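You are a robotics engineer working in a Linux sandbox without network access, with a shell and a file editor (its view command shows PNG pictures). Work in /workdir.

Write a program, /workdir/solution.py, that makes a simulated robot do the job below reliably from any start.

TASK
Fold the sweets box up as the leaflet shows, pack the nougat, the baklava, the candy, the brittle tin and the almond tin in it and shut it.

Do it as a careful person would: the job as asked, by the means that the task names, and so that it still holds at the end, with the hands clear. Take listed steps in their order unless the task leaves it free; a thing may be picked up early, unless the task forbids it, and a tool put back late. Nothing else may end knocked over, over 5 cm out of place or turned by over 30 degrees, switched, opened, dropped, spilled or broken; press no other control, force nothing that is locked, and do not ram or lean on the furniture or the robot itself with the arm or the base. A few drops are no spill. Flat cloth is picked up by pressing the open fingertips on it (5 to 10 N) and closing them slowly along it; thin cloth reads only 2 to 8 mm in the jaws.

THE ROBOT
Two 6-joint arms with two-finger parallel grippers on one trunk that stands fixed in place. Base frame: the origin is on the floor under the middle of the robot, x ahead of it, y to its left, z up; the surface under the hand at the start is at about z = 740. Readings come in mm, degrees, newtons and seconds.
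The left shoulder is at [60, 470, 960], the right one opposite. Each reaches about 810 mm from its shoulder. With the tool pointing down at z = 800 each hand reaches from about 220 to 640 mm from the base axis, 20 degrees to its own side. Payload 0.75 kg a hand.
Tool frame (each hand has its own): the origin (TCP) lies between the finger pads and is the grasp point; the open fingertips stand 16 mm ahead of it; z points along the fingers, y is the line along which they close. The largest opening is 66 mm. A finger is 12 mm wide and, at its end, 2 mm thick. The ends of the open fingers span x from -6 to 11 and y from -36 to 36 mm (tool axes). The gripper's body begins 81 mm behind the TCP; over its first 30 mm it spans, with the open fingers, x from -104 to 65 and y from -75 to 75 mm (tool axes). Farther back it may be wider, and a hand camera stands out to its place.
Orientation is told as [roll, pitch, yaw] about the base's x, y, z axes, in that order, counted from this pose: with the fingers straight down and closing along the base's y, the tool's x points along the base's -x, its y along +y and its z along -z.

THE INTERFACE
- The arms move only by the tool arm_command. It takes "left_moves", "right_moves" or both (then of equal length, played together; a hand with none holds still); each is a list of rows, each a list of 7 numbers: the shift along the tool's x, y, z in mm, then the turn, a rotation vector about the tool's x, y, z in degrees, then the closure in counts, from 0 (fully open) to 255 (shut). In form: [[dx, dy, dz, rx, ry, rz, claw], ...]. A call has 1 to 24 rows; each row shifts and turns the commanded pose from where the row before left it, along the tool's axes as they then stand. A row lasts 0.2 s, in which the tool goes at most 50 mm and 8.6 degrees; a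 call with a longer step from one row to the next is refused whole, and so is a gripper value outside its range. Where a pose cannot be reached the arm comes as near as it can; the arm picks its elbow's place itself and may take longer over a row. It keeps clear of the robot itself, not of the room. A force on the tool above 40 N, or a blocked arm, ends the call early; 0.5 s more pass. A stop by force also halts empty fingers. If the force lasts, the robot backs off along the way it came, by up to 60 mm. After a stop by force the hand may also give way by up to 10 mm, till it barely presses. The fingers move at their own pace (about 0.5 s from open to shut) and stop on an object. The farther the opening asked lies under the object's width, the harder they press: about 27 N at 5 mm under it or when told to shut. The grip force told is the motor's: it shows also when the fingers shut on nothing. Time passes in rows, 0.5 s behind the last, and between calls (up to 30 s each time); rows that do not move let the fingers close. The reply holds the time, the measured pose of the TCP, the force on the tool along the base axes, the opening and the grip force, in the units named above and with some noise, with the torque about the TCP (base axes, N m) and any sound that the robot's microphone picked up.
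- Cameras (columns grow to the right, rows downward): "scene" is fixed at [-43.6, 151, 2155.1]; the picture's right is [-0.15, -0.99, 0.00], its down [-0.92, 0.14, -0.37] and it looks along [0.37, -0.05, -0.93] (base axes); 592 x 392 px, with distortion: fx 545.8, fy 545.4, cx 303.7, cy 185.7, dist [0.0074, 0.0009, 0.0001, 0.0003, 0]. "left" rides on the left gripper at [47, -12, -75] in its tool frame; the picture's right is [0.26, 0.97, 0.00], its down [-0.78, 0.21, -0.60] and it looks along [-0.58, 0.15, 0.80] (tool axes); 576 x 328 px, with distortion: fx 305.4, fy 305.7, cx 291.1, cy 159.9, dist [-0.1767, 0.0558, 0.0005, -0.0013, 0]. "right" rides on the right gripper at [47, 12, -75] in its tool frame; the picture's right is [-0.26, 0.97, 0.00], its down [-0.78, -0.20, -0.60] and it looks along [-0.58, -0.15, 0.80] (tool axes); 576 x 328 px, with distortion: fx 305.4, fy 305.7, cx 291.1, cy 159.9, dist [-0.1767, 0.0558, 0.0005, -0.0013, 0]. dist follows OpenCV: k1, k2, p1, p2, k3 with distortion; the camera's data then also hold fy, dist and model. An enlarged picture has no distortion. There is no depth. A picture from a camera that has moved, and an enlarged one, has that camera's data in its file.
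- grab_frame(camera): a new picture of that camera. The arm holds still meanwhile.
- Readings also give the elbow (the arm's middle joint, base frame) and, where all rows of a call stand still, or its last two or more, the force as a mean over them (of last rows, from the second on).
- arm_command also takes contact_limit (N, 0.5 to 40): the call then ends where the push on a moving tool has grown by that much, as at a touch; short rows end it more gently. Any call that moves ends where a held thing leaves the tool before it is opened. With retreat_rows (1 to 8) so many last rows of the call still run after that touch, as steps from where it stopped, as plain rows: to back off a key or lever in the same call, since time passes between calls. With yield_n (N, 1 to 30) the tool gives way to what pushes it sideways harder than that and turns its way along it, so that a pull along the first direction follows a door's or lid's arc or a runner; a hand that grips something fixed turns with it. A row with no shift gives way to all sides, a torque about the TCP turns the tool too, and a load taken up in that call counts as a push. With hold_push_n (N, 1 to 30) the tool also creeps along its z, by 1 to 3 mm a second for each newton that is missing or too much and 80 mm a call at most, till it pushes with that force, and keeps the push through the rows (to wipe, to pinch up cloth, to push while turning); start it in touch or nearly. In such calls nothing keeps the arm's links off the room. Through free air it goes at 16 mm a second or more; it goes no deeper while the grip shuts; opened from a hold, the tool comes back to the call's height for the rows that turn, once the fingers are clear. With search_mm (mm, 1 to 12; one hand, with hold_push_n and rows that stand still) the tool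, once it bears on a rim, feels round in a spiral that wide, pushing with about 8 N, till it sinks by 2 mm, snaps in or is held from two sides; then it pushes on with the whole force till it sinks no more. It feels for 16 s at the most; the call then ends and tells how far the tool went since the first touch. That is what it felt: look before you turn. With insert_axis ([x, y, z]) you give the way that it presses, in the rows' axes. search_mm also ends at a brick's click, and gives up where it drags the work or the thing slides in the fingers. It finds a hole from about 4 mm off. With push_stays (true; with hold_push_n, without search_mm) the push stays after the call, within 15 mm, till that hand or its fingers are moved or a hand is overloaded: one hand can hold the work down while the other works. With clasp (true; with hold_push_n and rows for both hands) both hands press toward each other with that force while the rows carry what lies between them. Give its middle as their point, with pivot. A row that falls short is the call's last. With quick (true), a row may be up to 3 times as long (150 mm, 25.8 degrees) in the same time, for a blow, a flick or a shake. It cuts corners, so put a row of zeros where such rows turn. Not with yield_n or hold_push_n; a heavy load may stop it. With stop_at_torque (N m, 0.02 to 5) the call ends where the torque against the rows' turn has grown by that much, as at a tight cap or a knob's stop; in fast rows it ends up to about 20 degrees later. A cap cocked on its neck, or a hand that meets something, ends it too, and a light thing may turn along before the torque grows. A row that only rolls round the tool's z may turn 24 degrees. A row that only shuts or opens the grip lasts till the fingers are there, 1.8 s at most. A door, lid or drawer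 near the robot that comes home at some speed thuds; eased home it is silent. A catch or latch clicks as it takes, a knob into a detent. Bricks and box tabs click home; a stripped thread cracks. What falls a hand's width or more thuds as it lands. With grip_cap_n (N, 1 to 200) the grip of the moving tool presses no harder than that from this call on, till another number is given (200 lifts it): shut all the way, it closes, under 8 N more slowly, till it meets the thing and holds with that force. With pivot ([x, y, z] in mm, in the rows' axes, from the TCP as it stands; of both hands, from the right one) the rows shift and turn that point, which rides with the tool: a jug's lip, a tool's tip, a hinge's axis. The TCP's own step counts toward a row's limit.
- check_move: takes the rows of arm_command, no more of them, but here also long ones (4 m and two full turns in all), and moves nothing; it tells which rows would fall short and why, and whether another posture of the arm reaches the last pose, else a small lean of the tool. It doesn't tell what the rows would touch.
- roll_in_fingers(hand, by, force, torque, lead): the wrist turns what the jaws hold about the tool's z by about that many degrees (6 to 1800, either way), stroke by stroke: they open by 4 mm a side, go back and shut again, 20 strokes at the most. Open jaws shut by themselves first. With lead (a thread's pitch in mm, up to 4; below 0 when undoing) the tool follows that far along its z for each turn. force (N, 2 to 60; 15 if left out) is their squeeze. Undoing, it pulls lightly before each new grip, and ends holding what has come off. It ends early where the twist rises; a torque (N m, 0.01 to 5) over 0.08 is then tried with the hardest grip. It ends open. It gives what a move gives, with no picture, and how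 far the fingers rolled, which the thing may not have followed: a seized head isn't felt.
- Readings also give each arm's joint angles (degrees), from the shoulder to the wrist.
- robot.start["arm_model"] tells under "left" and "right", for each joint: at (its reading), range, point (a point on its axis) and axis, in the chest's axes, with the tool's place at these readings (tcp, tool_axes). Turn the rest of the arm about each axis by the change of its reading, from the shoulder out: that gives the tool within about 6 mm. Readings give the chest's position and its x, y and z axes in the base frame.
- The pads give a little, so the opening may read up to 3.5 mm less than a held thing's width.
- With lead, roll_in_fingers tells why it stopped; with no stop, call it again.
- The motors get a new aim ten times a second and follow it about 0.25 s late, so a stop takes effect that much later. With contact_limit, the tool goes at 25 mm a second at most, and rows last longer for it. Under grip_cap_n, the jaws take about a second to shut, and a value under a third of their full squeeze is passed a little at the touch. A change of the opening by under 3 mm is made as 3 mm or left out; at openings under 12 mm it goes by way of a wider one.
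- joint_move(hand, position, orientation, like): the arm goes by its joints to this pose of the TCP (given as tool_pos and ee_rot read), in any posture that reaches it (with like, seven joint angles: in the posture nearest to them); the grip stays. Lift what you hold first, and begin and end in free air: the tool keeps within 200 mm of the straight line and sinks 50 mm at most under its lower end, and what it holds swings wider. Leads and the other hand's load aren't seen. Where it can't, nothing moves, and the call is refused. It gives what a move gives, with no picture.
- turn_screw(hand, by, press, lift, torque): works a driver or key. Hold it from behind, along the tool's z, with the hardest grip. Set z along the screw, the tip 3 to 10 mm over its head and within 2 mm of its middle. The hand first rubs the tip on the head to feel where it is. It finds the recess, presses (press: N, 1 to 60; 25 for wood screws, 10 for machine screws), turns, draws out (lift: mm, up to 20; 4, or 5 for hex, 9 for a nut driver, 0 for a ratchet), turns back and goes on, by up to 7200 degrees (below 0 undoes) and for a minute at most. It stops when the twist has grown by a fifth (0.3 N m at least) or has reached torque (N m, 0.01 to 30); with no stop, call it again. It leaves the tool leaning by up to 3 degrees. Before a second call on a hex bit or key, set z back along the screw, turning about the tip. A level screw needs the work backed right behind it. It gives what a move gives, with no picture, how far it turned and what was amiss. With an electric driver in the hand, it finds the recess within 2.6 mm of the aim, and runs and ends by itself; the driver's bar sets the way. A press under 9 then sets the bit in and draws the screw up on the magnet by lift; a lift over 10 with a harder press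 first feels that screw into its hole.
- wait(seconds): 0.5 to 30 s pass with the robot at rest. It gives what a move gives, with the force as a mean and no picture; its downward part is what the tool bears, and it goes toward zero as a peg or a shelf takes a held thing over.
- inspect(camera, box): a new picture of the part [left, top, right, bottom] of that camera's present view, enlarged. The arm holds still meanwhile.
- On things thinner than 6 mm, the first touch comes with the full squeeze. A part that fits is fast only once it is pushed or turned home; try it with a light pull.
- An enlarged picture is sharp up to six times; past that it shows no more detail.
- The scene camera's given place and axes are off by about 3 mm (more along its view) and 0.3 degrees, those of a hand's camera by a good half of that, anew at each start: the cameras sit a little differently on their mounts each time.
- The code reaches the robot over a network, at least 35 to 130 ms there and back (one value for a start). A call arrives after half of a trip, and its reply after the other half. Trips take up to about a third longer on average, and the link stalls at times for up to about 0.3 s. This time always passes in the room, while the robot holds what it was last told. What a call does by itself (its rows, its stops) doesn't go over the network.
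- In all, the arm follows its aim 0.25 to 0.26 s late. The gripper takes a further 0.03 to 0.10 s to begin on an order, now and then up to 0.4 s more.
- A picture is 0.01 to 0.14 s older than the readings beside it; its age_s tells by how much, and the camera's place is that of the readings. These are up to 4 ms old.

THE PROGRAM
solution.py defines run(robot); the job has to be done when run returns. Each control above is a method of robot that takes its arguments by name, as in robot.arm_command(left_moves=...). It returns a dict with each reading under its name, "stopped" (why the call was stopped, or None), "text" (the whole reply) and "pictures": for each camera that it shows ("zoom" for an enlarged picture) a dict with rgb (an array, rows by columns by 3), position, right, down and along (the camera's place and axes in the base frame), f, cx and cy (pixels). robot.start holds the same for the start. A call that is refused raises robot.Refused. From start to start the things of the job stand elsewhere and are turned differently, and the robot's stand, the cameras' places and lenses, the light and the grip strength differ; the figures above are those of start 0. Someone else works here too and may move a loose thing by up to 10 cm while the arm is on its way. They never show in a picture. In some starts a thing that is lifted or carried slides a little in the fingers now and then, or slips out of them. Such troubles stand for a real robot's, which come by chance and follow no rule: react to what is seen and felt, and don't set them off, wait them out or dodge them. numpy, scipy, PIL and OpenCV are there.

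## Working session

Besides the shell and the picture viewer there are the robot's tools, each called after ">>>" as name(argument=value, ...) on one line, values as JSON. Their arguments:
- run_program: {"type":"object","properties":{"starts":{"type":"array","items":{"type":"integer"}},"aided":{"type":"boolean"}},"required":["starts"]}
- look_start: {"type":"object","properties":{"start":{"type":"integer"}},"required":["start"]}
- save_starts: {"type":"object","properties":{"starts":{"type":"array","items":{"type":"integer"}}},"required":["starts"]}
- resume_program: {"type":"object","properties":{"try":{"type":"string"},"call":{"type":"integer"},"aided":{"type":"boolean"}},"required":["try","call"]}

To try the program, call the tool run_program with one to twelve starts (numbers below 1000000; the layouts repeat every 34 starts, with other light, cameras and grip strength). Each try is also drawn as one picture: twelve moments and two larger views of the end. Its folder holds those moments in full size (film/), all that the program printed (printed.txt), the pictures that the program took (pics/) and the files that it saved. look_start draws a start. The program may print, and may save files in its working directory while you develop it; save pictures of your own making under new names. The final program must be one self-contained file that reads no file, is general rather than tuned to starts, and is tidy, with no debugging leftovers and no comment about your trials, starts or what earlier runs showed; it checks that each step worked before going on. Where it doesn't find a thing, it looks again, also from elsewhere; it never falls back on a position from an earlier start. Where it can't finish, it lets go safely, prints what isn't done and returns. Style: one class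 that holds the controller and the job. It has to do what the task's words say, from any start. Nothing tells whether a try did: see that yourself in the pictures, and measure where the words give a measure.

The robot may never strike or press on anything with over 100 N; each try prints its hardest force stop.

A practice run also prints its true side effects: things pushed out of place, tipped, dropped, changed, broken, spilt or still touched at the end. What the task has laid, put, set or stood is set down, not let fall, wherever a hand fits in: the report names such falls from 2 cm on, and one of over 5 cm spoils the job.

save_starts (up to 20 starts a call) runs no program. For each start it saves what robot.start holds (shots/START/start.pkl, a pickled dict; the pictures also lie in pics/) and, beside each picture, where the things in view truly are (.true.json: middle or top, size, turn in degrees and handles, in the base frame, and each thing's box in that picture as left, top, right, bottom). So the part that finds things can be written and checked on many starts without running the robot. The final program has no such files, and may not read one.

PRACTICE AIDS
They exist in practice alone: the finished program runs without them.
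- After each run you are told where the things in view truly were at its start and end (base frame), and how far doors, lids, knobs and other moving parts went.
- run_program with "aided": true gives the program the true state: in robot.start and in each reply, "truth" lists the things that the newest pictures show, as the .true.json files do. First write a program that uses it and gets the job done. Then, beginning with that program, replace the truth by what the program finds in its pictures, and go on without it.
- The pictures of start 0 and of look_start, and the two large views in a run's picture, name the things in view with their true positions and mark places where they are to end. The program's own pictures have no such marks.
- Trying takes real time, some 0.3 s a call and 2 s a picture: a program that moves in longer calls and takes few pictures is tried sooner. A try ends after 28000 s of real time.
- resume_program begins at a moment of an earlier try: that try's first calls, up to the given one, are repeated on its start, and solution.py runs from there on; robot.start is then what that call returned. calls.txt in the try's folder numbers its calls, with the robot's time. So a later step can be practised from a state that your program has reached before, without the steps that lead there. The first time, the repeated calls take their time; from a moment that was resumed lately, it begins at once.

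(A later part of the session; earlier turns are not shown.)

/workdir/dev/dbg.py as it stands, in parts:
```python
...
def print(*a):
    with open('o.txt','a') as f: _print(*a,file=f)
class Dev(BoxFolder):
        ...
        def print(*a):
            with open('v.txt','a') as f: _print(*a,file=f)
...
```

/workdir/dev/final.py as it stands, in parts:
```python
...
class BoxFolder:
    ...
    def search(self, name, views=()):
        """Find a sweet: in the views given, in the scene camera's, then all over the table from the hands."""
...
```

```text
truly, parts that move: sweets box lid turns from 90 (shut) to 0 (open) degrees: -0 at the start, -0.6 to 93.5 on the way, 93.4 at the end; sweets box right lid wing turns from 90 (shut) to 0 (open) degrees: 0 at the start, 0 to 156.4 on the way, 92.4 at the end; sweets box back wall turns from 90 (shut) to 0 (open) degrees: -0 at the start, -0.9 to 90.5 on the way, 87.5 at the end; sweets box right back ear turns from 90 (shut) to 0 (open) degrees: 0 at the start, -16.9 to 145.4 on the way, 89.4 at the end; sweets box front wall turns from 90 (shut) to 0 (open) degrees: -0 at the start, -0.3 to 91.1 on the way, 89.4 at the end; sweets box left front ear turns from 90 (shut) to 0 (open) degrees: -0 at the start, -16.3 to 141.5 on the way, 89.6 at the end; sweets box left side turns from 90 (shut) to 0 (open) degrees: 0 at the start, 0 to 142.1 on the way, 89.5 at the end; sweets box lid flap turns from 90 (shut) to 0 (open) degrees: 0 at the start, 0 to 140.8 on the way, 86.3 at the end
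Trouble: a pose is out of reach
Trouble: the brittle tin is nowhere to be seen
The box is folded, packed and shut.

start 30: the program ran to its end; ended at 2188 s after 1159 calls; force stops 0; side effects: none; picture: runs/071_start30/film.png
truly, at the start (base frame, mm): sweets box middle [471.0, -91.0, 741.0], turned 20.0 degrees; nougat middle [392.0, 320.0, 750.0], turned 161.0 degrees; sweets box inside top [471.0, -90.0, 743.0], turned 20.0 degrees; baklava middle [535.0, 459.0, 750.0], turned 82.0 degrees; candy middle [504.0, 317.0, 750.0], turned -59.0 degrees; brittle tin middle [405.0, -431.0, 750.0], turned -71.0 degrees; almond tin middle [589.0, -413.0, 750.0], turned -137.0 degrees; sweets box lid flap middle [364.0, 203.0, 741.0], turned to 0.0 degrees (shut 90.0, open 0.0); sweets box lid middle [398.0, 109.0, 741.0], turned to 0.0 degrees (shut 90.0, open 0.0); sweets box right lid wing middle [490.0, 146.0, 741.0], turned to 0.0 degrees (shut 90.0, open 0.0); sweets box left lid wing middle [304.0, 79.0, 741.0], turned to 0.0 degrees (shut 90.0, open 0.0); sweets box back wall middle [434.0, 12.0, 741.0], turned to -0.0 degrees (shut 90.0, open 0.0); sweets box left back ear middle [332.0, -26.0, 741.0], turned to 0.0 degrees (shut 90.0, open 0.0); sweets box left side middle [369.0, -128.0, 741.0], turned to 0.0 degrees (shut 90.0, open 0.0); sweets box right back ear middle [537.0, 48.0, 741.0], turned to 0.0 degrees (shut 90.0, open 0.0); sweets box left front ear middle [406.0, -232.0, 741.0], turned to -0.0 degrees (shut 90.0, open 0.0)
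truly, at the end (base frame, mm): sweets box middle [393.0, -8.0, 741.0], turned 1.0 degrees; nougat middle [342.0, 18.0, 753.0], turned 91.0 degrees; sweets box inside top [393.0, -6.0, 743.0], turned 1.0 degrees; baklava middle [393.0, 15.0, 753.0], turned 92.0 degrees; candy middle [435.0, 19.0, 753.0], turned -89.0 degrees; brittle tin middle [361.0, -47.0, 753.0], turned 12.0 degrees; almond tin middle [424.0, -44.0, 753.0], turned -62.0 degrees; sweets box wall top middle [395.0, -89.0, 792.0], turned to 88.3 degrees (shut 90.0, open 0.0); sweets box front wall middle [395.0, -92.0, 767.0], turned to 89.4 degrees (shut 90.0, open 0.0); sweets box inner wall middle [395.0, -85.0, 767.0], turned to 90.8 degrees (shut 90.0, open 0.0); sweets box lid flap middle [395.0, -80.0, 767.0], turned to 85.9 degrees (shut 90.0, open 0.0); sweets box lid middle [393.0, -1.0, 789.0], turned to 93.9 degrees (shut 90.0, open 0.0); sweets box right side middle [477.0, -6.0, 767.0], turned to 89.5 degrees (shut 90.0, open 0.0); sweets box right lid wing middle [473.0, -2.0, 770.0], turned to 88.0 degrees (shut 90.0, open 0.0); sweets box right back ear middle [448.0, 74.0, 767.0], turned to 89.4 degrees (shut 90.0, open 0.0); sweets box back wall middle [391.0, 78.0, 767.0], turned to 87.5 degrees (shut 90.0, open 0.0)
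truly, parts that move: sweets box lid flap turns from 90 (shut) to 0 (open) degrees: 0 at the start, 0 to 138.9 on the way, 85.9 at the end; sweets box lid turns from 90 (shut) to 0 (open) degrees: 0 at the start, -0.2 to 94 on the way, 93.9 at the end; sweets box right lid wing turns from 90 (shut) to 0 (open) degrees: 0 at the start, 0 to 149 on the way, 88 at the end; sweets box left lid wing turns from 90 (shut) to 0 (open) degrees: 0 at the start, 0 to 148.5 on the way, 87.9 at the end; sweets box back wall turns from 90 (shut) to 0 (open) degrees: -0 at the start, -1.5 to 90.5 on the way, 87.5 at the end; sweets box left back ear turns from 90 (shut) to 0 (open) degrees: 0 at the start, -19 to 142.3 on the way, 89.4 at the end; sweets box left side turns from 90 (shut) to 0 (open) degrees: 0 at the start, 0 to 143 on the way, 89.5 at the end; sweets box right back ear turns from 90 (shut) to 0 (open) degrees: 0 at the start, -14.1 to 145.8 on the way, 89.4 at the end
Trouble: the nougat is not where it was
The box is folded, packed and shut.

start 31: the program ran to its end; ended at 2039 s after 1073 calls; force stops 0; side effects: none; picture: runs/071_start31/film.png
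truly, at the start (base frame, mm): sweets box middle [399.0, -20.0, 741.0], turned 23.0 degrees; nougat middle [479.0, 387.0, 750.0], turned 149.0 degrees; sweets box inside top [398.0, -19.0, 743.0], turned 23.0 degrees; baklava middle [506.0, 233.0, 750.0], turned 147.0 degrees; candy middle [472.0, 582.0, 750.0], turned 123.0 degrees; brittle tin middle [415.0, -454.0, 750.0], turned -89.0 degrees; almond tin middle [502.0, -276.0, 750.0], turned 153.0 degrees; sweets box right lid wing middle [406.0, 218.0, 741.0], turned to 0.0 degrees (shut 90.0, open 0.0); sweets box right back ear middle [457.0, 122.0, 741.0], turned to 0.0 degrees (shut 90.0, open 0.0); sweets box lid flap middle [278.0, 268.0, 741.0], turned to 0.0 degrees (shut 90.0, open 0.0); sweets box lid middle [316.0, 176.0, 741.0], turned to -0.0 degrees (shut 90.0, open 0.0); sweets box left front ear middle [341.0, -164.0, 741.0], turned to -0.0 degrees (shut 90.0, open 0.0); sweets box left side middle [299.0, -63.0, 741.0], turned to 0.0 degrees (shut 90.0, open 0.0); sweets box front wall middle [442.0, -121.0, 741.0], turned to -0.0 degrees (shut 90.0, open 0.0); sweets box wall top middle [453.0, -147.0, 741.0], turned to -0.0 degrees (shut 90.0, open 0.0); sweets box inner wall middle [463.0, -173.0, 741.0], turned to -0.0 degrees (shut 90.0, open 0.0)
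truly, at the end (base frame, mm): sweets box middle [397.0, -13.0, 741.0], turned 3.0 degrees; nougat middle [346.0, 10.0, 753.0], turned 91.0 degrees; sweets box inside top [396.0, -11.0, 743.0], turned 3.0 degrees; baklava middle [394.0, 13.0, 753.0], turned 93.0 degrees; candy middle [441.0, 14.0, 753.0], turned 93.0 degrees; brittle tin middle [367.0, -52.0, 753.0], turned -37.0 degrees; almond tin middle [428.0, -48.0, 753.0], turned -168.0 degrees; sweets box wall top middle [401.0, -94.0, 792.0], turned to 89.2 degrees (shut 90.0, open 0.0); sweets box front wall middle [401.0, -97.0, 767.0], turned to 89.4 degrees (shut 90.0, open 0.0); sweets box inner wall middle [401.0, -90.0, 767.0], turned to 90.0 degrees (shut 90.0, open 0.0); sweets box lid middle [396.0, -6.0, 789.0], turned to 94.1 degrees (shut 90.0, open 0.0); sweets box right side middle [481.0, -8.0, 767.0], turned to 89.6 degrees (shut 90.0, open 0.0); sweets box right back ear middle [448.0, 71.0, 767.0], turned to 89.4 degrees (shut 90.0, open 0.0); sweets box right lid wing middle [476.0, -4.0, 770.0], turned to 89.0 degrees (shut 90.0, open 0.0); sweets box back wall middle [392.0, 72.0, 767.0], turned to 87.6 degrees (shut 90.0, open 0.0); sweets box left side middle [312.0, -18.0, 767.0], turned to 89.6 degrees (shut 90.0, open 0.0)
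truly, parts that move: sweets box right lid wing turns from 90 (shut) to 0 (open) degrees: 0 at the start, 0 to 150.8 on the way, 89 at the end; sweets box right back ear turns from 90 (shut) to 0 (open) degrees: 0 at the start, -12.7 to 146.5 on the way, 89.4 at the end; sweets box lid flap turns from 90 (shut) to 0 (open) degrees: 0 at the start, 0 to 134.5 on the way, 85.7 at the end; sweets box lid turns from 90 (shut) to 0 (open) degrees: -0 at the start, -0.5 to 94.7 on the way, 94.1 at the end; sweets box left front ear turns from 90 (shut) to 0 (open) degrees: -0 at the start, -8.2 to 142.5 on the way, 89.6 at the end; sweets box left side turns from 90 (shut) to 0 (open) degrees: 0 at the start, 0 to 138.6 on the way, 89.6 at the end; sweets box front wall turns from 90 (shut) to 0 (open) degrees: -0 at the start, -0.2 to 91.3 on the way, 89.4 at the end; sweets box wall top turns from 90 (shut) to 0 (open) degrees: -0 at the start, -0.2 to 90.5 on the way, 89.2 at the end
The box is folded, packed and shut.

start 32: the program ran to its end; ended at 1896 s after 1032 calls; force stops 0; side effects: none; picture: runs/071_start32/film.png
truly, at the start (base frame, mm): sweets box middle [388.0, -140.0, 741.0], turned 26.0 degrees; nougat middle [431.0, 378.0, 750.0], turned 63.0 degrees; sweets box inside top [388.0, -138.0, 743.0], turned 26.0 degrees; baklava middle [324.0, 318.0, 750.0], turned -56.0 degrees; candy middle [661.0, 227.0, 750.0], turned -154.0 degrees; brittle tin middle [384.0, -407.0, 750.0], turned 13.0 degrees; almond tin middle [563.0, -406.0, 750.0], turned 141.0 degrees; sweets box front wall middle [436.0, -238.0, 741.0], turned to -0.0 degrees (shut 90.0, open 0.0); sweets box left side middle [290.0, -188.0, 741.0],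 turned to 0.0 degrees (shut 90.0, open 0.0); sweets box left front ear middle [339.0, -286.0, 741.0], turned to -0.0 degrees (shut 90.0, open 0.0); sweets box wall top middle [449.0, -263.0, 741.0], turned to -0.0 degrees (shut 90.0, open 0.0); sweets box inner wall middle [461.0, -288.0, 741.0], turned to -0.0 degrees (shut 90.0, open 0.0); sweets box right side middle [486.0, -91.0, 741.0], turned to -0.0 degrees (shut 90.0, open 0.0); sweets box back wall middle [340.0, -41.0, 741.0], turned to -0.0 degrees (shut 90.0, open 0.0); sweets box right front ear middle [535.0, -190.0, 741.0], turned to -0.0 degrees (shut 90.0, open 0.0); sweets box left back ear middle [243.0, -90.0, 741.0], turned to 0.0 degrees (shut 90.0, open 0.0)
truly, at the end (base frame, mm): sweets box middle [388.0, -6.0, 741.0], turned 1.0 degrees; nougat middle [338.0, 19.0, 753.0], turned 91.0 degrees; sweets box inside top [388.0, -4.0, 743.0], turned 1.0 degrees; baklava middle [385.0, 20.0, 753.0], turned -89.0 degrees; candy middle [436.0, 19.0, 753.0], turned -89.0 degrees; brittle tin middle [358.0, -47.0, 753.0], turned 86.0 degrees; almond tin middle [417.0, -39.0, 753.0], turned -160.0 degrees; sweets box wall top middle [389.0, -87.0, 792.0], turned to 88.8 degrees (shut 90.0, open 0.0); sweets box front wall middle [389.0, -90.0, 767.0], turned to 89.4 degrees (shut 90.0, open 0.0); sweets box inner wall middle [389.0, -83.0, 767.0], turned to 90.4 degrees (shut 90.0, open 0.0); sweets box lid flap middle [389.0, -78.0, 767.0], turned to 86.3 degrees (shut 90.0, open 0.0); sweets box lid middle [388.0, 1.0, 790.0], turned to 93.5 degrees (shut 90.0, open 0.0); sweets box right side middle [472.0, -4.0, 767.0], turned to 89.5 degrees (shut 90.0, open 0.0); sweets box right back ear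 middle [443.0, 76.0, 767.0], turned to 89.4 degrees (shut 90.0, open 0.0); sweets box right lid wing middle [468.0, -1.0, 770.0], turned to 90.4 degrees (shut 90.0, open 0.0); sweets box back wall middle [387.0, 80.0, 767.0], turned to 87.9 degrees (shut 90.0, open 0.0)
truly, parts that move: sweets box front wall turns from 90 (shut) to 0 (open) degrees: -0 at the start, -0.3 to 91 on the way, 89.4 at the end; sweets box left side turns from 90 (shut) to 0 (open) degrees: 0 at the start, 0 to 141.6 on the way, 89.5 at the end; sweets box left front ear turns from 90 (shut) to 0 (open) degrees: -0 at the start, -14.5 to 138.8 on the way, 89.6 at the end; sweets box wall top turns from 90 (shut) to 0 (open) degrees: -0 at the start, -0.1 to 90.2 on the way, 88.8 at the end; sweets box inner wall turns from 90 (shut) to 0 (open) degrees: -0 at the start, -0 to 122.7 on the way, 90.4 at the end; sweets box right side turns from 90 (shut) to 0 (open) degrees: -0 at the start, -0 to 142.8 on the way, 89.5 at the end; sweets box back wall turns from 90 (shut) to 0 (open) degrees: -0 at the start, -0.5 to 90.5 on the way, 87.9 at the end; sweets box right front ear turns from 90 (shut) to 0 (open) degrees: -0 at the start, -18.4 to 141.5 on the way, 89.6 at the end
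The box is folded, packed and shut.

start 33: the program ran to its end; ended at 2025 s after 1068 calls; force stops 0; side effects: none; picture: runs/071_start33/film.png
truly, at the start (base frame, mm): sweets box middle [323.0, -12.0, 741.0], turned 13.0 degrees; nougat middle [363.0, 602.0, 750.0], turned 89.0 degrees; sweets box inside top [322.0, -11.0, 743.0], turned 13.0 degrees; baklava middle [402.0, 424.0, 750.0], turned 36.0 degrees; candy middle [288.0, 414.0, 750.0], turned 107.0 degrees; brittle tin middle [641.0, -206.0, 750.0], turned 141.0 degrees; almond tin middle [312.0, -401.0, 750.0], turned -81.0 degrees; sweets box left side middle [216.0, -36.0, 741.0], turned to 0.0 degrees (shut 90.0, open 0.0); sweets box right lid wing middle [372.0, 221.0, 741.0], turned to 0.0 degrees (shut 90.0, open 0.0); sweets box back wall middle [299.0, 94.0, 741.0], turned to -0.0 degrees (shut 90.0, open 0.0); sweets box front wall middle [346.0, -119.0, 741.0], turned to -0.0 degrees (shut 90.0, open 0.0); sweets box left back ear middle [193.0, 70.0, 741.0], turned to 0.0 degrees (shut 90.0, open 0.0); sweets box left front ear middle [240.0, -143.0, 741.0], turned to -0.0 degrees (shut 90.0, open 0.0); sweets box right side middle [429.0, 12.0, 741.0], turned to 0.0 degrees (shut 90.0, open 0.0); sweets box wall top middle [353.0, -147.0, 741.0], turned to -0.0 degrees (shut 90.0, open 0.0); sweets box lid flap middle [255.0, 293.0, 741.0], turned to 0.0 degrees (shut 90.0, open 0.0)
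truly, at the end (base frame, mm): sweets box middle [393.0, -12.0, 741.0], turned 3.0 degrees; nougat middle [342.0, 8.0, 753.0], turned 91.0 degrees; sweets box inside top [393.0, -10.0, 743.0], turned 3.0 degrees; baklava middle [387.0, 15.0, 753.0], turned 92.0 degrees; candy middle [438.0, 16.0, 753.0], turned -89.0 degrees; brittle tin middle [364.0, -51.0, 753.0], turned -157.0 degrees; almond tin middle [421.0, -47.0, 753.0], turned -31.0 degrees; sweets box wall top middle [397.0, -93.0, 792.0], turned to 89.3 degrees (shut 90.0, open 0.0); sweets box front wall middle [397.0, -96.0, 767.0], turned to 89.4 degrees (shut 90.0, open 0.0); sweets box inner wall middle [397.0, -89.0, 767.0], turned to 89.9 degrees (shut 90.0, open 0.0); sweets box lid flap middle [396.0, -85.0, 767.0], turned to 85.9 degrees (shut 90.0, open 0.0); sweets box lid middle [392.0, -5.0, 789.0], turned to 93.9 degrees (shut 90.0, open 0.0); sweets box right back ear middle [445.0, 72.0, 767.0], turned to 89.4 degrees (shut 90.0, open 0.0); sweets box right side middle [477.0, -8.0, 767.0], turned to 89.6 degrees (shut 90.0, open 0.0); sweets box back wall middle [388.0, 73.0, 767.0], turned to 87.6 degrees (shut 90.0, open 0.0); sweets box right lid wing middle [472.0, -4.0, 770.0], turned to 89.0 degrees (shut 90.0, open 0.0)
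truly, parts that move: sweets box left side turns from 90 (shut) to 0 (open) degrees: 0 at the start, 0 to 142.1 on the way, 89.6 at the end; sweets box right lid wing turns from 90 (shut) to 0 (open) degrees: 0 at the start, 0 to 150.9 on the way, 89 at the end; sweets box back wall turns from 90 (shut) to 0 (open) degrees: -0 at the start, -0.9 to 88.4 on the way, 87.6 at the end; sweets box front wall turns from 90 (shut) to 0 (open) degrees: -0 at the start, -0.2 to 91.2 on the way, 89.4 at the end; sweets box left back ear turns from 90 (shut) to 0 (open) degrees: 0 at the start, -16.4 to 143.9 on the way, 89.4 at the end; sweets box left front ear turns from 90 (shut) to 0 (open) degrees: -0 at the start, -16.4 to 139.7 on the way, 89.6 at the end; sweets box right side turns from 90 (shut) to 0 (open) degrees: 0 at the start, 0 to 143.4 on the way, 89.6 at the end; sweets box wall top turns from 90 (shut) to 0 (open) degrees: -0 at the start, -0.4 to 90.7 on the way, 89.3 at the end
The box is folded, packed and shut.
```

View /workdir/runs/071_start25/film.png

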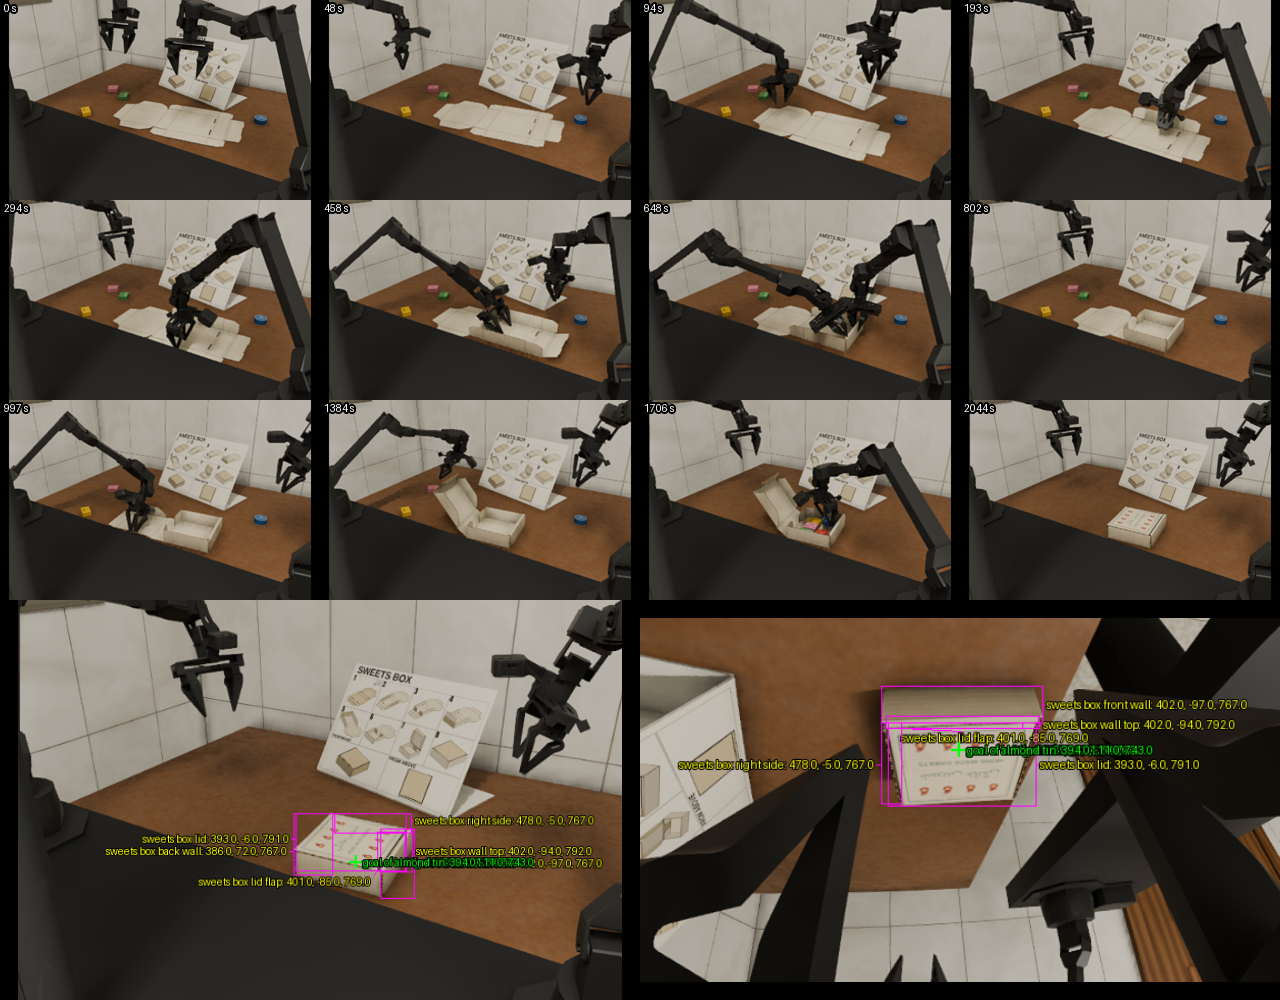

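```bash
cd /workdir; ls runs/071_start25 runs/071_start25/film; tail -60 runs/071_start25/calls.txt | cut -c1-260
```

```text
runs/071_start25:
calls.txt
film
film.png
pics
printed.txt
solution.py

runs/071_start25/film:
00_0s.png
01_48s.png
02_94s.png
03_193s.png
04_294s.png
05_458s.png
06_648s.png
07_802s.png
08_997s.png
09_1384s.png
10_1706s.png
11_2044s.png
1020 1876.7 s inspect
1021 1876.8 s inspect
1022 1901.3 s arm_command
1023 1906.8 s arm_command
1024 1907.8 s arm_command
1025 1909.5 s arm_command
1026 1910.3 s arm_command
1027 1911.2 s arm_command
1028 1912.0 s arm_command
1029 1913.5 s arm_command
1030 1914.7 s arm_command
1031 1915.5 s arm_command
1032 1917.2 s arm_command
1033 1922.4 s arm_command
1034 1924.5 s arm_command
1035 1925.9 s arm_command
1036 1927.4 s arm_command
1037 1928.8 s arm_command
1038 1930.2 s arm_command
1039 1931.7 s arm_command
1040 1933.3 s arm_command
1041 1936.5 s arm_command
1042 1938.3 s arm_command
1043 1939.5 s arm_command
1044 1950.2 s wait
1045 1952.6 s arm_command
1046 1957.8 s arm_command
1047 1958.8 s arm_command
1048 1961.8 s arm_command
1049 1962.8 s arm_command
1050 1963.0 s inspect
1051 1963.1 s inspect
1052 1965.5 s arm_command
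1053 1965.6 s inspect
1054 1965.7 s inspect
1055 1990.8 s arm_command
1056 1992.0 s arm_command
1057 1993.6 s arm_command
1058 1994.5 s arm_command
1059 1995.3 s arm_command
1060 1996.1 s arm_command
1061 1997.5 s arm_command
1062 1998.8 s arm_command
1063 2001.8 s arm_command
1064 2007.4 s wait
1065 2009.8 s arm_command
1066 2011.0 s arm_command
1067 2013.1 s arm_command
1068 2014.3 s arm_command
1069 2029.9 s wait
1070 2032.3 s arm_command
1071 2034.4 s arm_command
1072 2035.4 s arm_command
1073 2040.3 s arm_command
1074 2041.3 s arm_command
1075 2041.4 s inspect
1076 2041.5 s inspect
1077 2043.8 s arm_command
1078 2043.9 s inspect
1079 2044.1 s inspect
```

```bash
cd /workdir; ls runs/071_start25/pics | tail -16; cat dev/off.py | head -60; cat dev/dbg.py | head -120
```

```text
974_right.json
974_right.png
977_right.json
977_right.png
982_zoom.json
982_zoom.png
983_zoom.json
983_zoom.png
985_zoom.json
985_zoom.png
986_zoom.json
986_zoom.png
989_right.json
989_right.png
992_right.json
992_right.png
# offline: load a marked state without a robot
import sys,time
exec(open('/workdir/solution.py').read())
print=_print
def load(f):
    s=Dev.__new__(Dev);s.__dict__.update(pickle.load(open('/workdir/runs/'+f,'rb')));s.troubles=0;s.random=np.random.default_rng(0)
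    if not hasattr(s,'fixtures'): s.fixtures=[s.easel]
    return s


import pickle,os,time
np.set_printoptions(precision=1,suppress=True,linewidth=220)
SHORT={'left side':('side',-1),'right side':('side',1),'left front ear':('front ear',-1),'right front ear':('front ear',1),'left back ear':('back ear',-1),'right back ear':('back ear',1),'left lid wing':('wing',-1),'right lid wing':('wing',1),'front wall':'front','wall top':'rim','inner wall':'inner','back wall':'back','lid':'lid','lid flap':'flap'}
_print=print;T0=time.time()
def print(*a):
    with open('o.txt','a') as f: _print(*a,file=f)
class Dev(BoxFolder):
    def __init__(s,robot,state=None):
        s.log=[];s.tr={};s.ncall=0
        if state:
            s.__dict__.update(pickle.load(open('/workdir/runs/'+state,'rb')));s.robot=robot;s.log=[];s.views=[];s.fresh={};s.troubles=0;s.random=np.random.default_rng(0)
            if not hasattr(s,'fixtures'): s.fixtures=[];s.find_easel()
            if 'left_tool_pos' in robot.start: s.reply=robot.start
        else: BoxFolder.__init__(s,robot)
        s.note(robot.start)
    def note(s,r):
        s.now={t['name']:t for t in r.get('truth') or []};s.tr.update(s.now);s.piv={**getattr(s,'piv',{}),**s.now};s.fresh={**getattr(s,'fresh',{}),**s.angles()}
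    def call(s,control,**k):
        r=BoxFolder.call(s,control,**k);s.ncall+=1;s.note(r)
        s.log.append((control,k,{a:b for a,b in r.items() if a!='pictures'},{h:s.goal[h].copy() for h in HANDS},s.place.copy(),dict(s.folds)))
        return r
    def mark(s,name):
        pickle.dump({k:v for k,v in s.__dict__.items() if k not in('robot','log','reply','views')}|{'reply':{a:b for a,b in s.reply.items() if a!='pictures'}},open(name+'.pkl','wb'));print('MARK',name,'call',s.ncall,'t',s.reply['clock'],'real',int(time.time()-T0))
    def angles(s):
        return {SHORT[n[11:]]:t['now'] for n,t in s.now.items() if 'now' in t}
    def rep(s,tag,h=None):
        b=s.tr.get('sweets box',{});o=''
        if h: o=f"tip {carry(inverse(s.box()),s.pose(h)[:3,3])} e {s.box()[:3,:3].T@(s.pose(h)[:3,3]-s.goal[h][:3,3])} F {s.box()[:3,:3].T@s.reply[h+'_contact_force']} w {s.reply[h+'_gripper_width']}"
        nm=lambda k:k if isinstance(k,str) else k[0].replace('front ','f').replace('back ','b')+'+-'[k[1]<0]
        snd=[l for l in s.reply['text'].split('\n') if 'sound' in l or 'hear' in l or 'click' in l]
        print(s.ncall,tag,o,'|',*[int(v) for v in b.get('centre',[])],b.get('yaw'),b.get('tilt') or '',' '.join(f'{nm(k)}={v:.1f}' for k,v in s.angles().items() if abs(v)>.6),*snd)
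    def say(s,*a):
        global print
        p=print
        def print(*a):
            with open('v.txt','a') as f: _print(*a,file=f)
        s.rep(*a);print=p
    def finish(s):
        pickle.dump(s.log,open('log.pkl','wb'));s.mark('end')
    def zoom(s,cam,p,half):
        return s.close_up(cam,carry(s.box(),p)+half*np.r_[np.eye(3),-np.eye(3)])
    def keep(s,kind,**k):
        k['views']=[{a:b for a,b in v.items() if a not in('red','blue','tone','card','clear','hsv')} for v in k['views']]
        for v in k['views']: v['rgb']=cv2.imencode('.png',v['rgb'])[1]
        with open('seen.pkl','ab') as f: pickle.dump(dict(k,kind=kind,call=s.ncall,errors=s.errors,mount=s.mount,white=dict(s.white),near=s.near_edge),f)
    def observe(s,moved=()):
        before=s.place.copy(),dict(s.folds);s.fresh={};s.piv={};t=time.time()
        try: BoxFolder.observe(s,moved)
        finally:
            mine=s.place.copy(),dict(s.folds)
            if s.fresh: s.folds={**s.folds,**s.fresh};truth_place(s)
            true=s.place.copy(),dict(s.folds);s.place,s.folds=mine
            nm=lambda k:k if isinstance(k,str) else k[0].replace('front ','f').replace('back ','b')+'+-'[k[1]<0]
            print(s.ncall,'SEE',s.place,'err',s.place-true[0],' '.join(f"{nm(k)}={v:.0f}"+(f"({true[1][k]:.0f})" if k in s.fresh else '') for k,v in s.folds.items() if abs(v-before[1][k])>3 or k in moved or abs(v-true[1][k])>3))
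            s.keep('box',views=s.views,before=before,moved=moved,place=true[0],folds=true[1],known=list(s.fresh),sweets=dict(s.sweets),mine=mine,true={n:s.piv[n] for n in SWEETS if n in s.piv})
    def seen_sweet(s,view,name,place,miss,height=0):
        t=s.now.get(name);print(s.ncall,'SWEET',name,height or '',place,round(miss,1),'true',t and t['centre']+[t['yaw'],t['tilt']])
        s.keep('sweet',views=[view],name=name,height=height,sweets=dict(s.sweets),place=s.place.copy(),folds=dict(s.folds),true={n:s.now[n] for n in SWEETS if n in s.now})
def run(robot):
    s=Dev(robot,STATE)
    try: exp(s)
    except Exception:
        import traceback;print(traceback.format_exc()[-900:])
    finally: s.finish()
PIV={'front':(0,-84),'rim':(0,-134),'inner':(0,-140.8),'back':(0,84),'lid':(0,134.2),'flap':(0,292.2)}
for _s in(1,-1): PIV.update({('side',_s):(84*_s,0),('front ear',_s):(109.7*_s,-80.8),('back ear',_s):(109.7*_s,80.8),('wing',_s):(79.6*_s,213.4)})
def truth_place(s):
    s.now=s.piv;F=panel_frames(s.folds);A=[(0,0)];P=[s.now['sweets box']['centre'][:2]] if 'sweets box' in s.now else []
    if not P: A=[]
    known=s.angles()
    for n,t in s.now.items():
        if 'pivot' in t:
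            k=SHORT[n[11:]];p=PANELS[k][0];ok=True
            while p!='floor': ok&=p in known;p=PANELS[p][0]
            if ok: A.append(carry(F[PANELS[k][0]],(*PIV[k],1.5))[:2]);P.append(t['pivot'][:2])
    A=np.array(A,float);P=np.array(P,float)
    if len(A)<3: print('few truth');return
    a,p=A-A.mean(0),P-P.mean(0);yaw=np.degrees(np.arctan2((a[:,0]*p[:,1]-a[:,1]*p[:,0]).sum(),(a*p).sum()))
    s.place=np.r_[(P-A@turn(2,yaw)[:2,:2].T).mean(0),s.place[2]+wrap(yaw-s.place[2])]

def replay(s,run,upto):
    L=pickle.load(open(f'/workdir/runs/{run}/log.pkl','rb'));end=pickle.load(open(f'/workdir/runs/{run}/end.pkl','rb'))['ncall'];off=end-len(L)
    for c,k,r,goal,place,folds in L[s.ncall-off:upto-off]:
        s.reply=r
        for h in HANDS:
            for row in k.get(h+'_moves',[]): s.command[h]=s.command[h]@frame(spin(row[3:6]),row[:3]);s.claw[h]=row[6]
            if c=='joint_move' and k['hand']==h: s.command[h]=frame(Rotation.from_euler('xyz',k['orientation'],degrees=True).as_matrix()@DOWN,k['position'])
            if 'now the measured one' in r['text']: s.command[h]=s.aim_for(h,s.motors(h),np.zeros(6),(0,0,0))
    s.goal,s.place,s.folds=L[upto-off][3:6];s.ncall=upto;s.reply=s.robot.start
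```

```bash
cd /workdir; ls runs/071_start25/pics | sort -n | tail -24 | tr '\n' ' '; python3 - <<'E'
import cv2,glob,numpy as np,re
f=sorted(glob.glob('runs/071_start25/pics/*.png'),key=lambda p:int(re.search(r'/(\d+)_',p)[1]))[-8:]
ims=[cv2.resize(cv2.imread(p),(640,365)) for p in f]
print(f)
cv2.imwrite('/tmp/m.png',np.vstack([np.hstack(ims[i:i+2]) for i in range(0,8,2)]))
E
```

```text
1083_zoom.json 1083_zoom.png 1084_zoom.json 1084_zoom.png 1086_zoom.json 1086_zoom.png 1087_zoom.json 1087_zoom.png 1117_zoom.json 1117_zoom.png 1118_zoom.json 1118_zoom.png 1120_zoom.json 1120_zoom.png 1121_zoom.json 1121_zoom.png 1143_zoom.json 1143_zoom.png 1144_zoom.json 1144_zoom.png 1146_zoom.json 1146_zoom.png 1147_zoom.json 1147_zoom.png ['runs/071_start25/pics/540_zoom.png', 'runs/071_start25/pics/989_right.png', 'runs/071_start25/pics/054_zoom.png', 'runs/071_start25/pics/588_zoom.png', 'runs/071_start25/pics/941_zoom.png', 'runs/071_start25/pics/560_zoom.png', 'runs/071_start25/pics/1046_zoom.png', 'runs/071_start25/pics/911_left.png']
```

View /tmp/m.png

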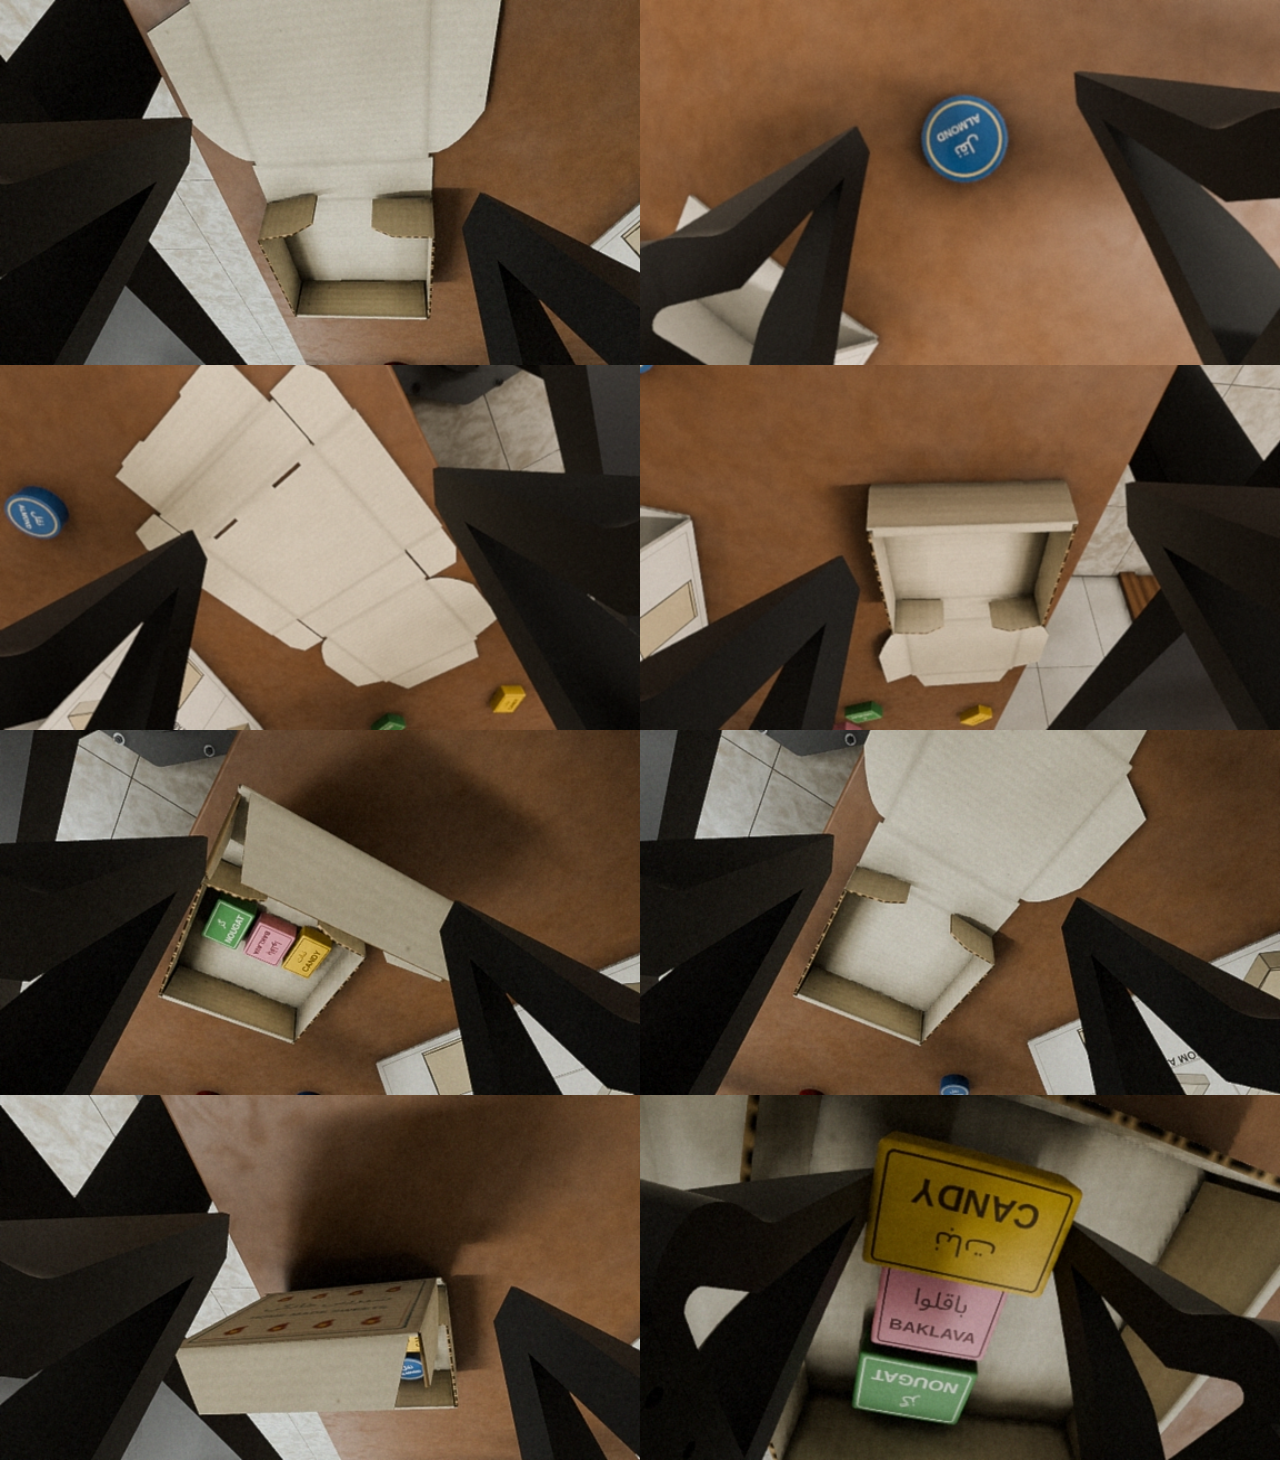

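```bash
cd /workdir; python3 - <<'E'
import cv2,glob,numpy as np,re,os
rows=[]
for st in (25,26):
    f=sorted(glob.glob(f'runs/071_start{st}/pics/*.png'),key=lambda p:int(os.path.basename(p).split('_')[0]))[-4:]
    print(f)
    ims=[cv2.resize(cv2.imread(p),(640,365)) for p in f]
    rows+=[np.hstack(ims[:2]),np.hstack(ims[2:])]
cv2.imwrite('/tmp/m.png',np.vstack(rows))
E
```

```text
['runs/071_start25/pics/1143_zoom.png', 'runs/071_start25/pics/1144_zoom.png', 'runs/071_start25/pics/1146_zoom.png', 'runs/071_start25/pics/1147_zoom.png']
['runs/071_start26/pics/1200_zoom.png', 'runs/071_start26/pics/1201_zoom.png', 'runs/071_start26/pics/1203_zoom.png', 'runs/071_start26/pics/1204_zoom.png']
```

View /tmp/m.png

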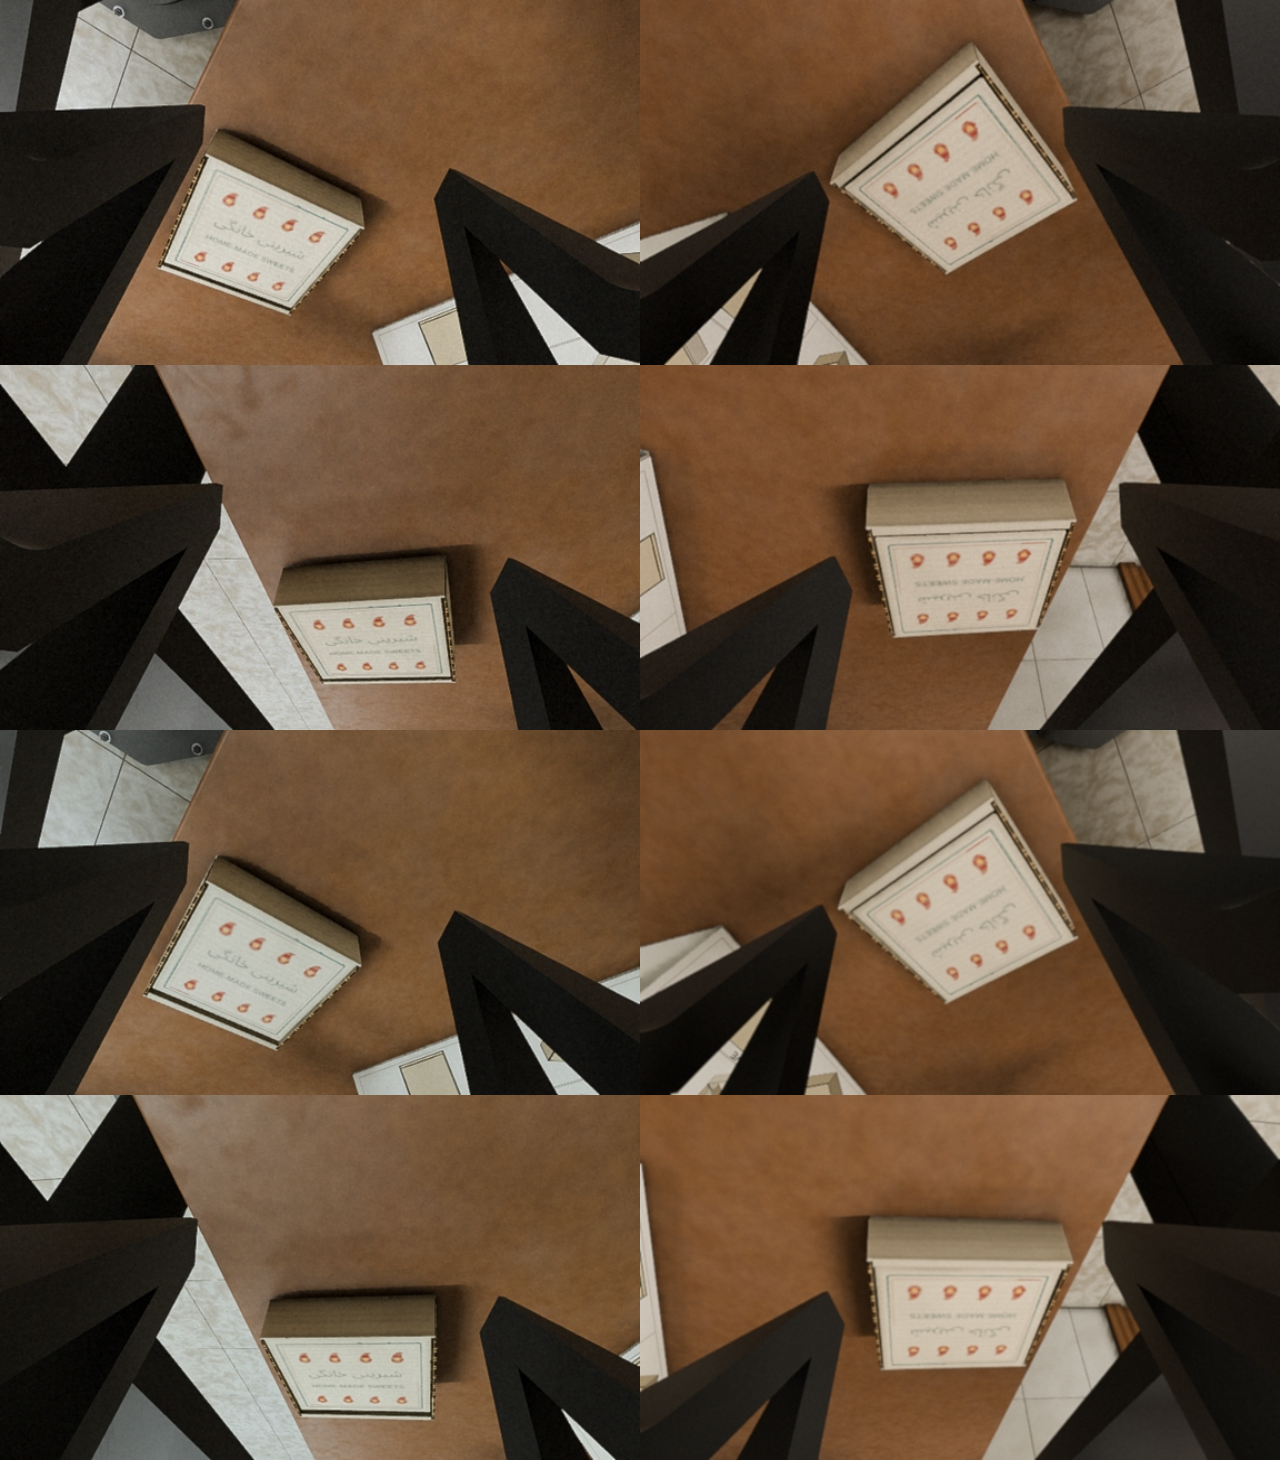

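```bash
cd /workdir; cat runs/071_start29/printed.txt; ls runs/071_start29/pics | grep png | sort -n | tr '\n' ' ' | cut -c1-4000; grep -n -i "stop\|reach" runs/071_start2[456]/calls.txt runs/071_start29/calls.txt | head
```

```text
Trouble: a pose is out of reach
Trouble: the brittle tin is nowhere to be seen
The box is folded, packed and shut.
000_left.png 000_right.png 000_scene.png 004_scene.png 006_left.png 010_left.png 013_left.png 015_left.png 018_left.png 020_left.png 023_scene.png 026_right.png 030_right.png 032_right.png 035_right.png 037_right.png 040_right.png 042_scene.png 045_right.png 049_right.png 061_right.png 073_zoom.png 074_zoom.png 076_zoom.png 077_zoom.png 081_left.png 085_left.png 099_left.png 110_zoom.png 112_zoom.png 114_zoom.png 115_zoom.png 129_zoom.png 130_zoom.png 132_zoom.png 133_zoom.png 146_zoom.png 147_zoom.png 149_zoom.png 150_zoom.png 162_zoom.png 167_zoom.png 168_zoom.png 170_zoom.png 171_zoom.png 185_zoom.png 190_zoom.png 191_zoom.png 194_zoom.png 195_zoom.png 207_zoom.png 208_zoom.png 210_zoom.png 211_zoom.png 250_zoom.png 251_zoom.png 253_zoom.png 254_zoom.png 270_zoom.png 276_zoom.png 277_zoom.png 279_zoom.png 280_zoom.png 322_zoom.png 323_zoom.png 325_zoom.png 326_zoom.png 341_zoom.png 347_zoom.png 348_zoom.png 350_zoom.png 351_zoom.png 381_zoom.png 382_zoom.png 384_zoom.png 385_zoom.png 415_zoom.png 416_zoom.png 418_zoom.png 419_zoom.png 486_zoom.png 487_zoom.png 489_zoom.png 490_zoom.png 523_zoom.png 524_zoom.png 526_zoom.png 527_zoom.png 556_zoom.png 557_zoom.png 559_zoom.png 560_zoom.png 574_zoom.png 580_zoom.png 581_zoom.png 583_zoom.png 584_zoom.png 616_zoom.png 617_zoom.png 619_zoom.png 620_zoom.png 635_zoom.png 642_zoom.png 643_zoom.png 645_zoom.png 646_zoom.png 681_zoom.png 682_zoom.png 684_zoom.png 685_zoom.png 696_zoom.png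 701_zoom.png 702_zoom.png 705_zoom.png 706_zoom.png 737_zoom.png 738_zoom.png 740_zoom.png 741_zoom.png 766_zoom.png 767_zoom.png 769_zoom.png 770_zoom.png 791_zoom.png 792_zoom.png 794_zoom.png 795_zoom.png 806_zoom.png 807_zoom.png 809_zoom.png 810_zoom.png 813_left.png 816_left.png 823_left.png 831_left.png 837_zoom.png 838_zoom.png 840_zoom.png 841_zoom.png 844_left.png 847_left.png 857_left.png 865_left.png 870_zoom.png 871_zoom.png 873_zoom.png 874_zoom.png 878_left.png 881_left.png 892_left.png 900_left.png 905_zoom.png 906_zoom.png 908_zoom.png 909_zoom.png 912_right.png 915_right.png 928_right.png 936_right.png 939_right.png 940_scene.png 943_right.png 946_right.png 949_right.png 952_right.png 955_right.png 958_right.png 961_left.png 964_left.png 967_left.png 972_zoom.png 973_zoom.png 975_zoom.png 976_zoom.png 979_right.png 984_zoom.png 985_zoom.png 987_zoom.png 988_zoom.png 992_right.png 995_right.png 1005_right.png 1013_right.png 1018_zoom.png 1019_zoom.png 1021_zoom.png 1022_zoom.png 1025_left.png 1030_zoom.png 1031_zoom.png 1033_zoom.png 1034_zoom.png 1037_left.png 1043_zoom.png 1044_zoom.png 1046_zoom.png 1047_zoom.png 1050_left.png 1055_zoom.png 1056_zoom.png 1058_zoom.png 1059_zoom.png 1062_right.png 1067_zoom.png 1068_zoom.png 1070_zoom.png 1071_zoom.png 1074_right.png 1079_zoom.png 1080_zoom.png 1082_zoom.png 1083_zoom.png 1113_zoom.png 1114_zoom.png 1116_zoom.png 1117_zoom.png 1139_zoom.png 1140_zoom.png 1142_zoom.png 1143_zoom.png 
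```

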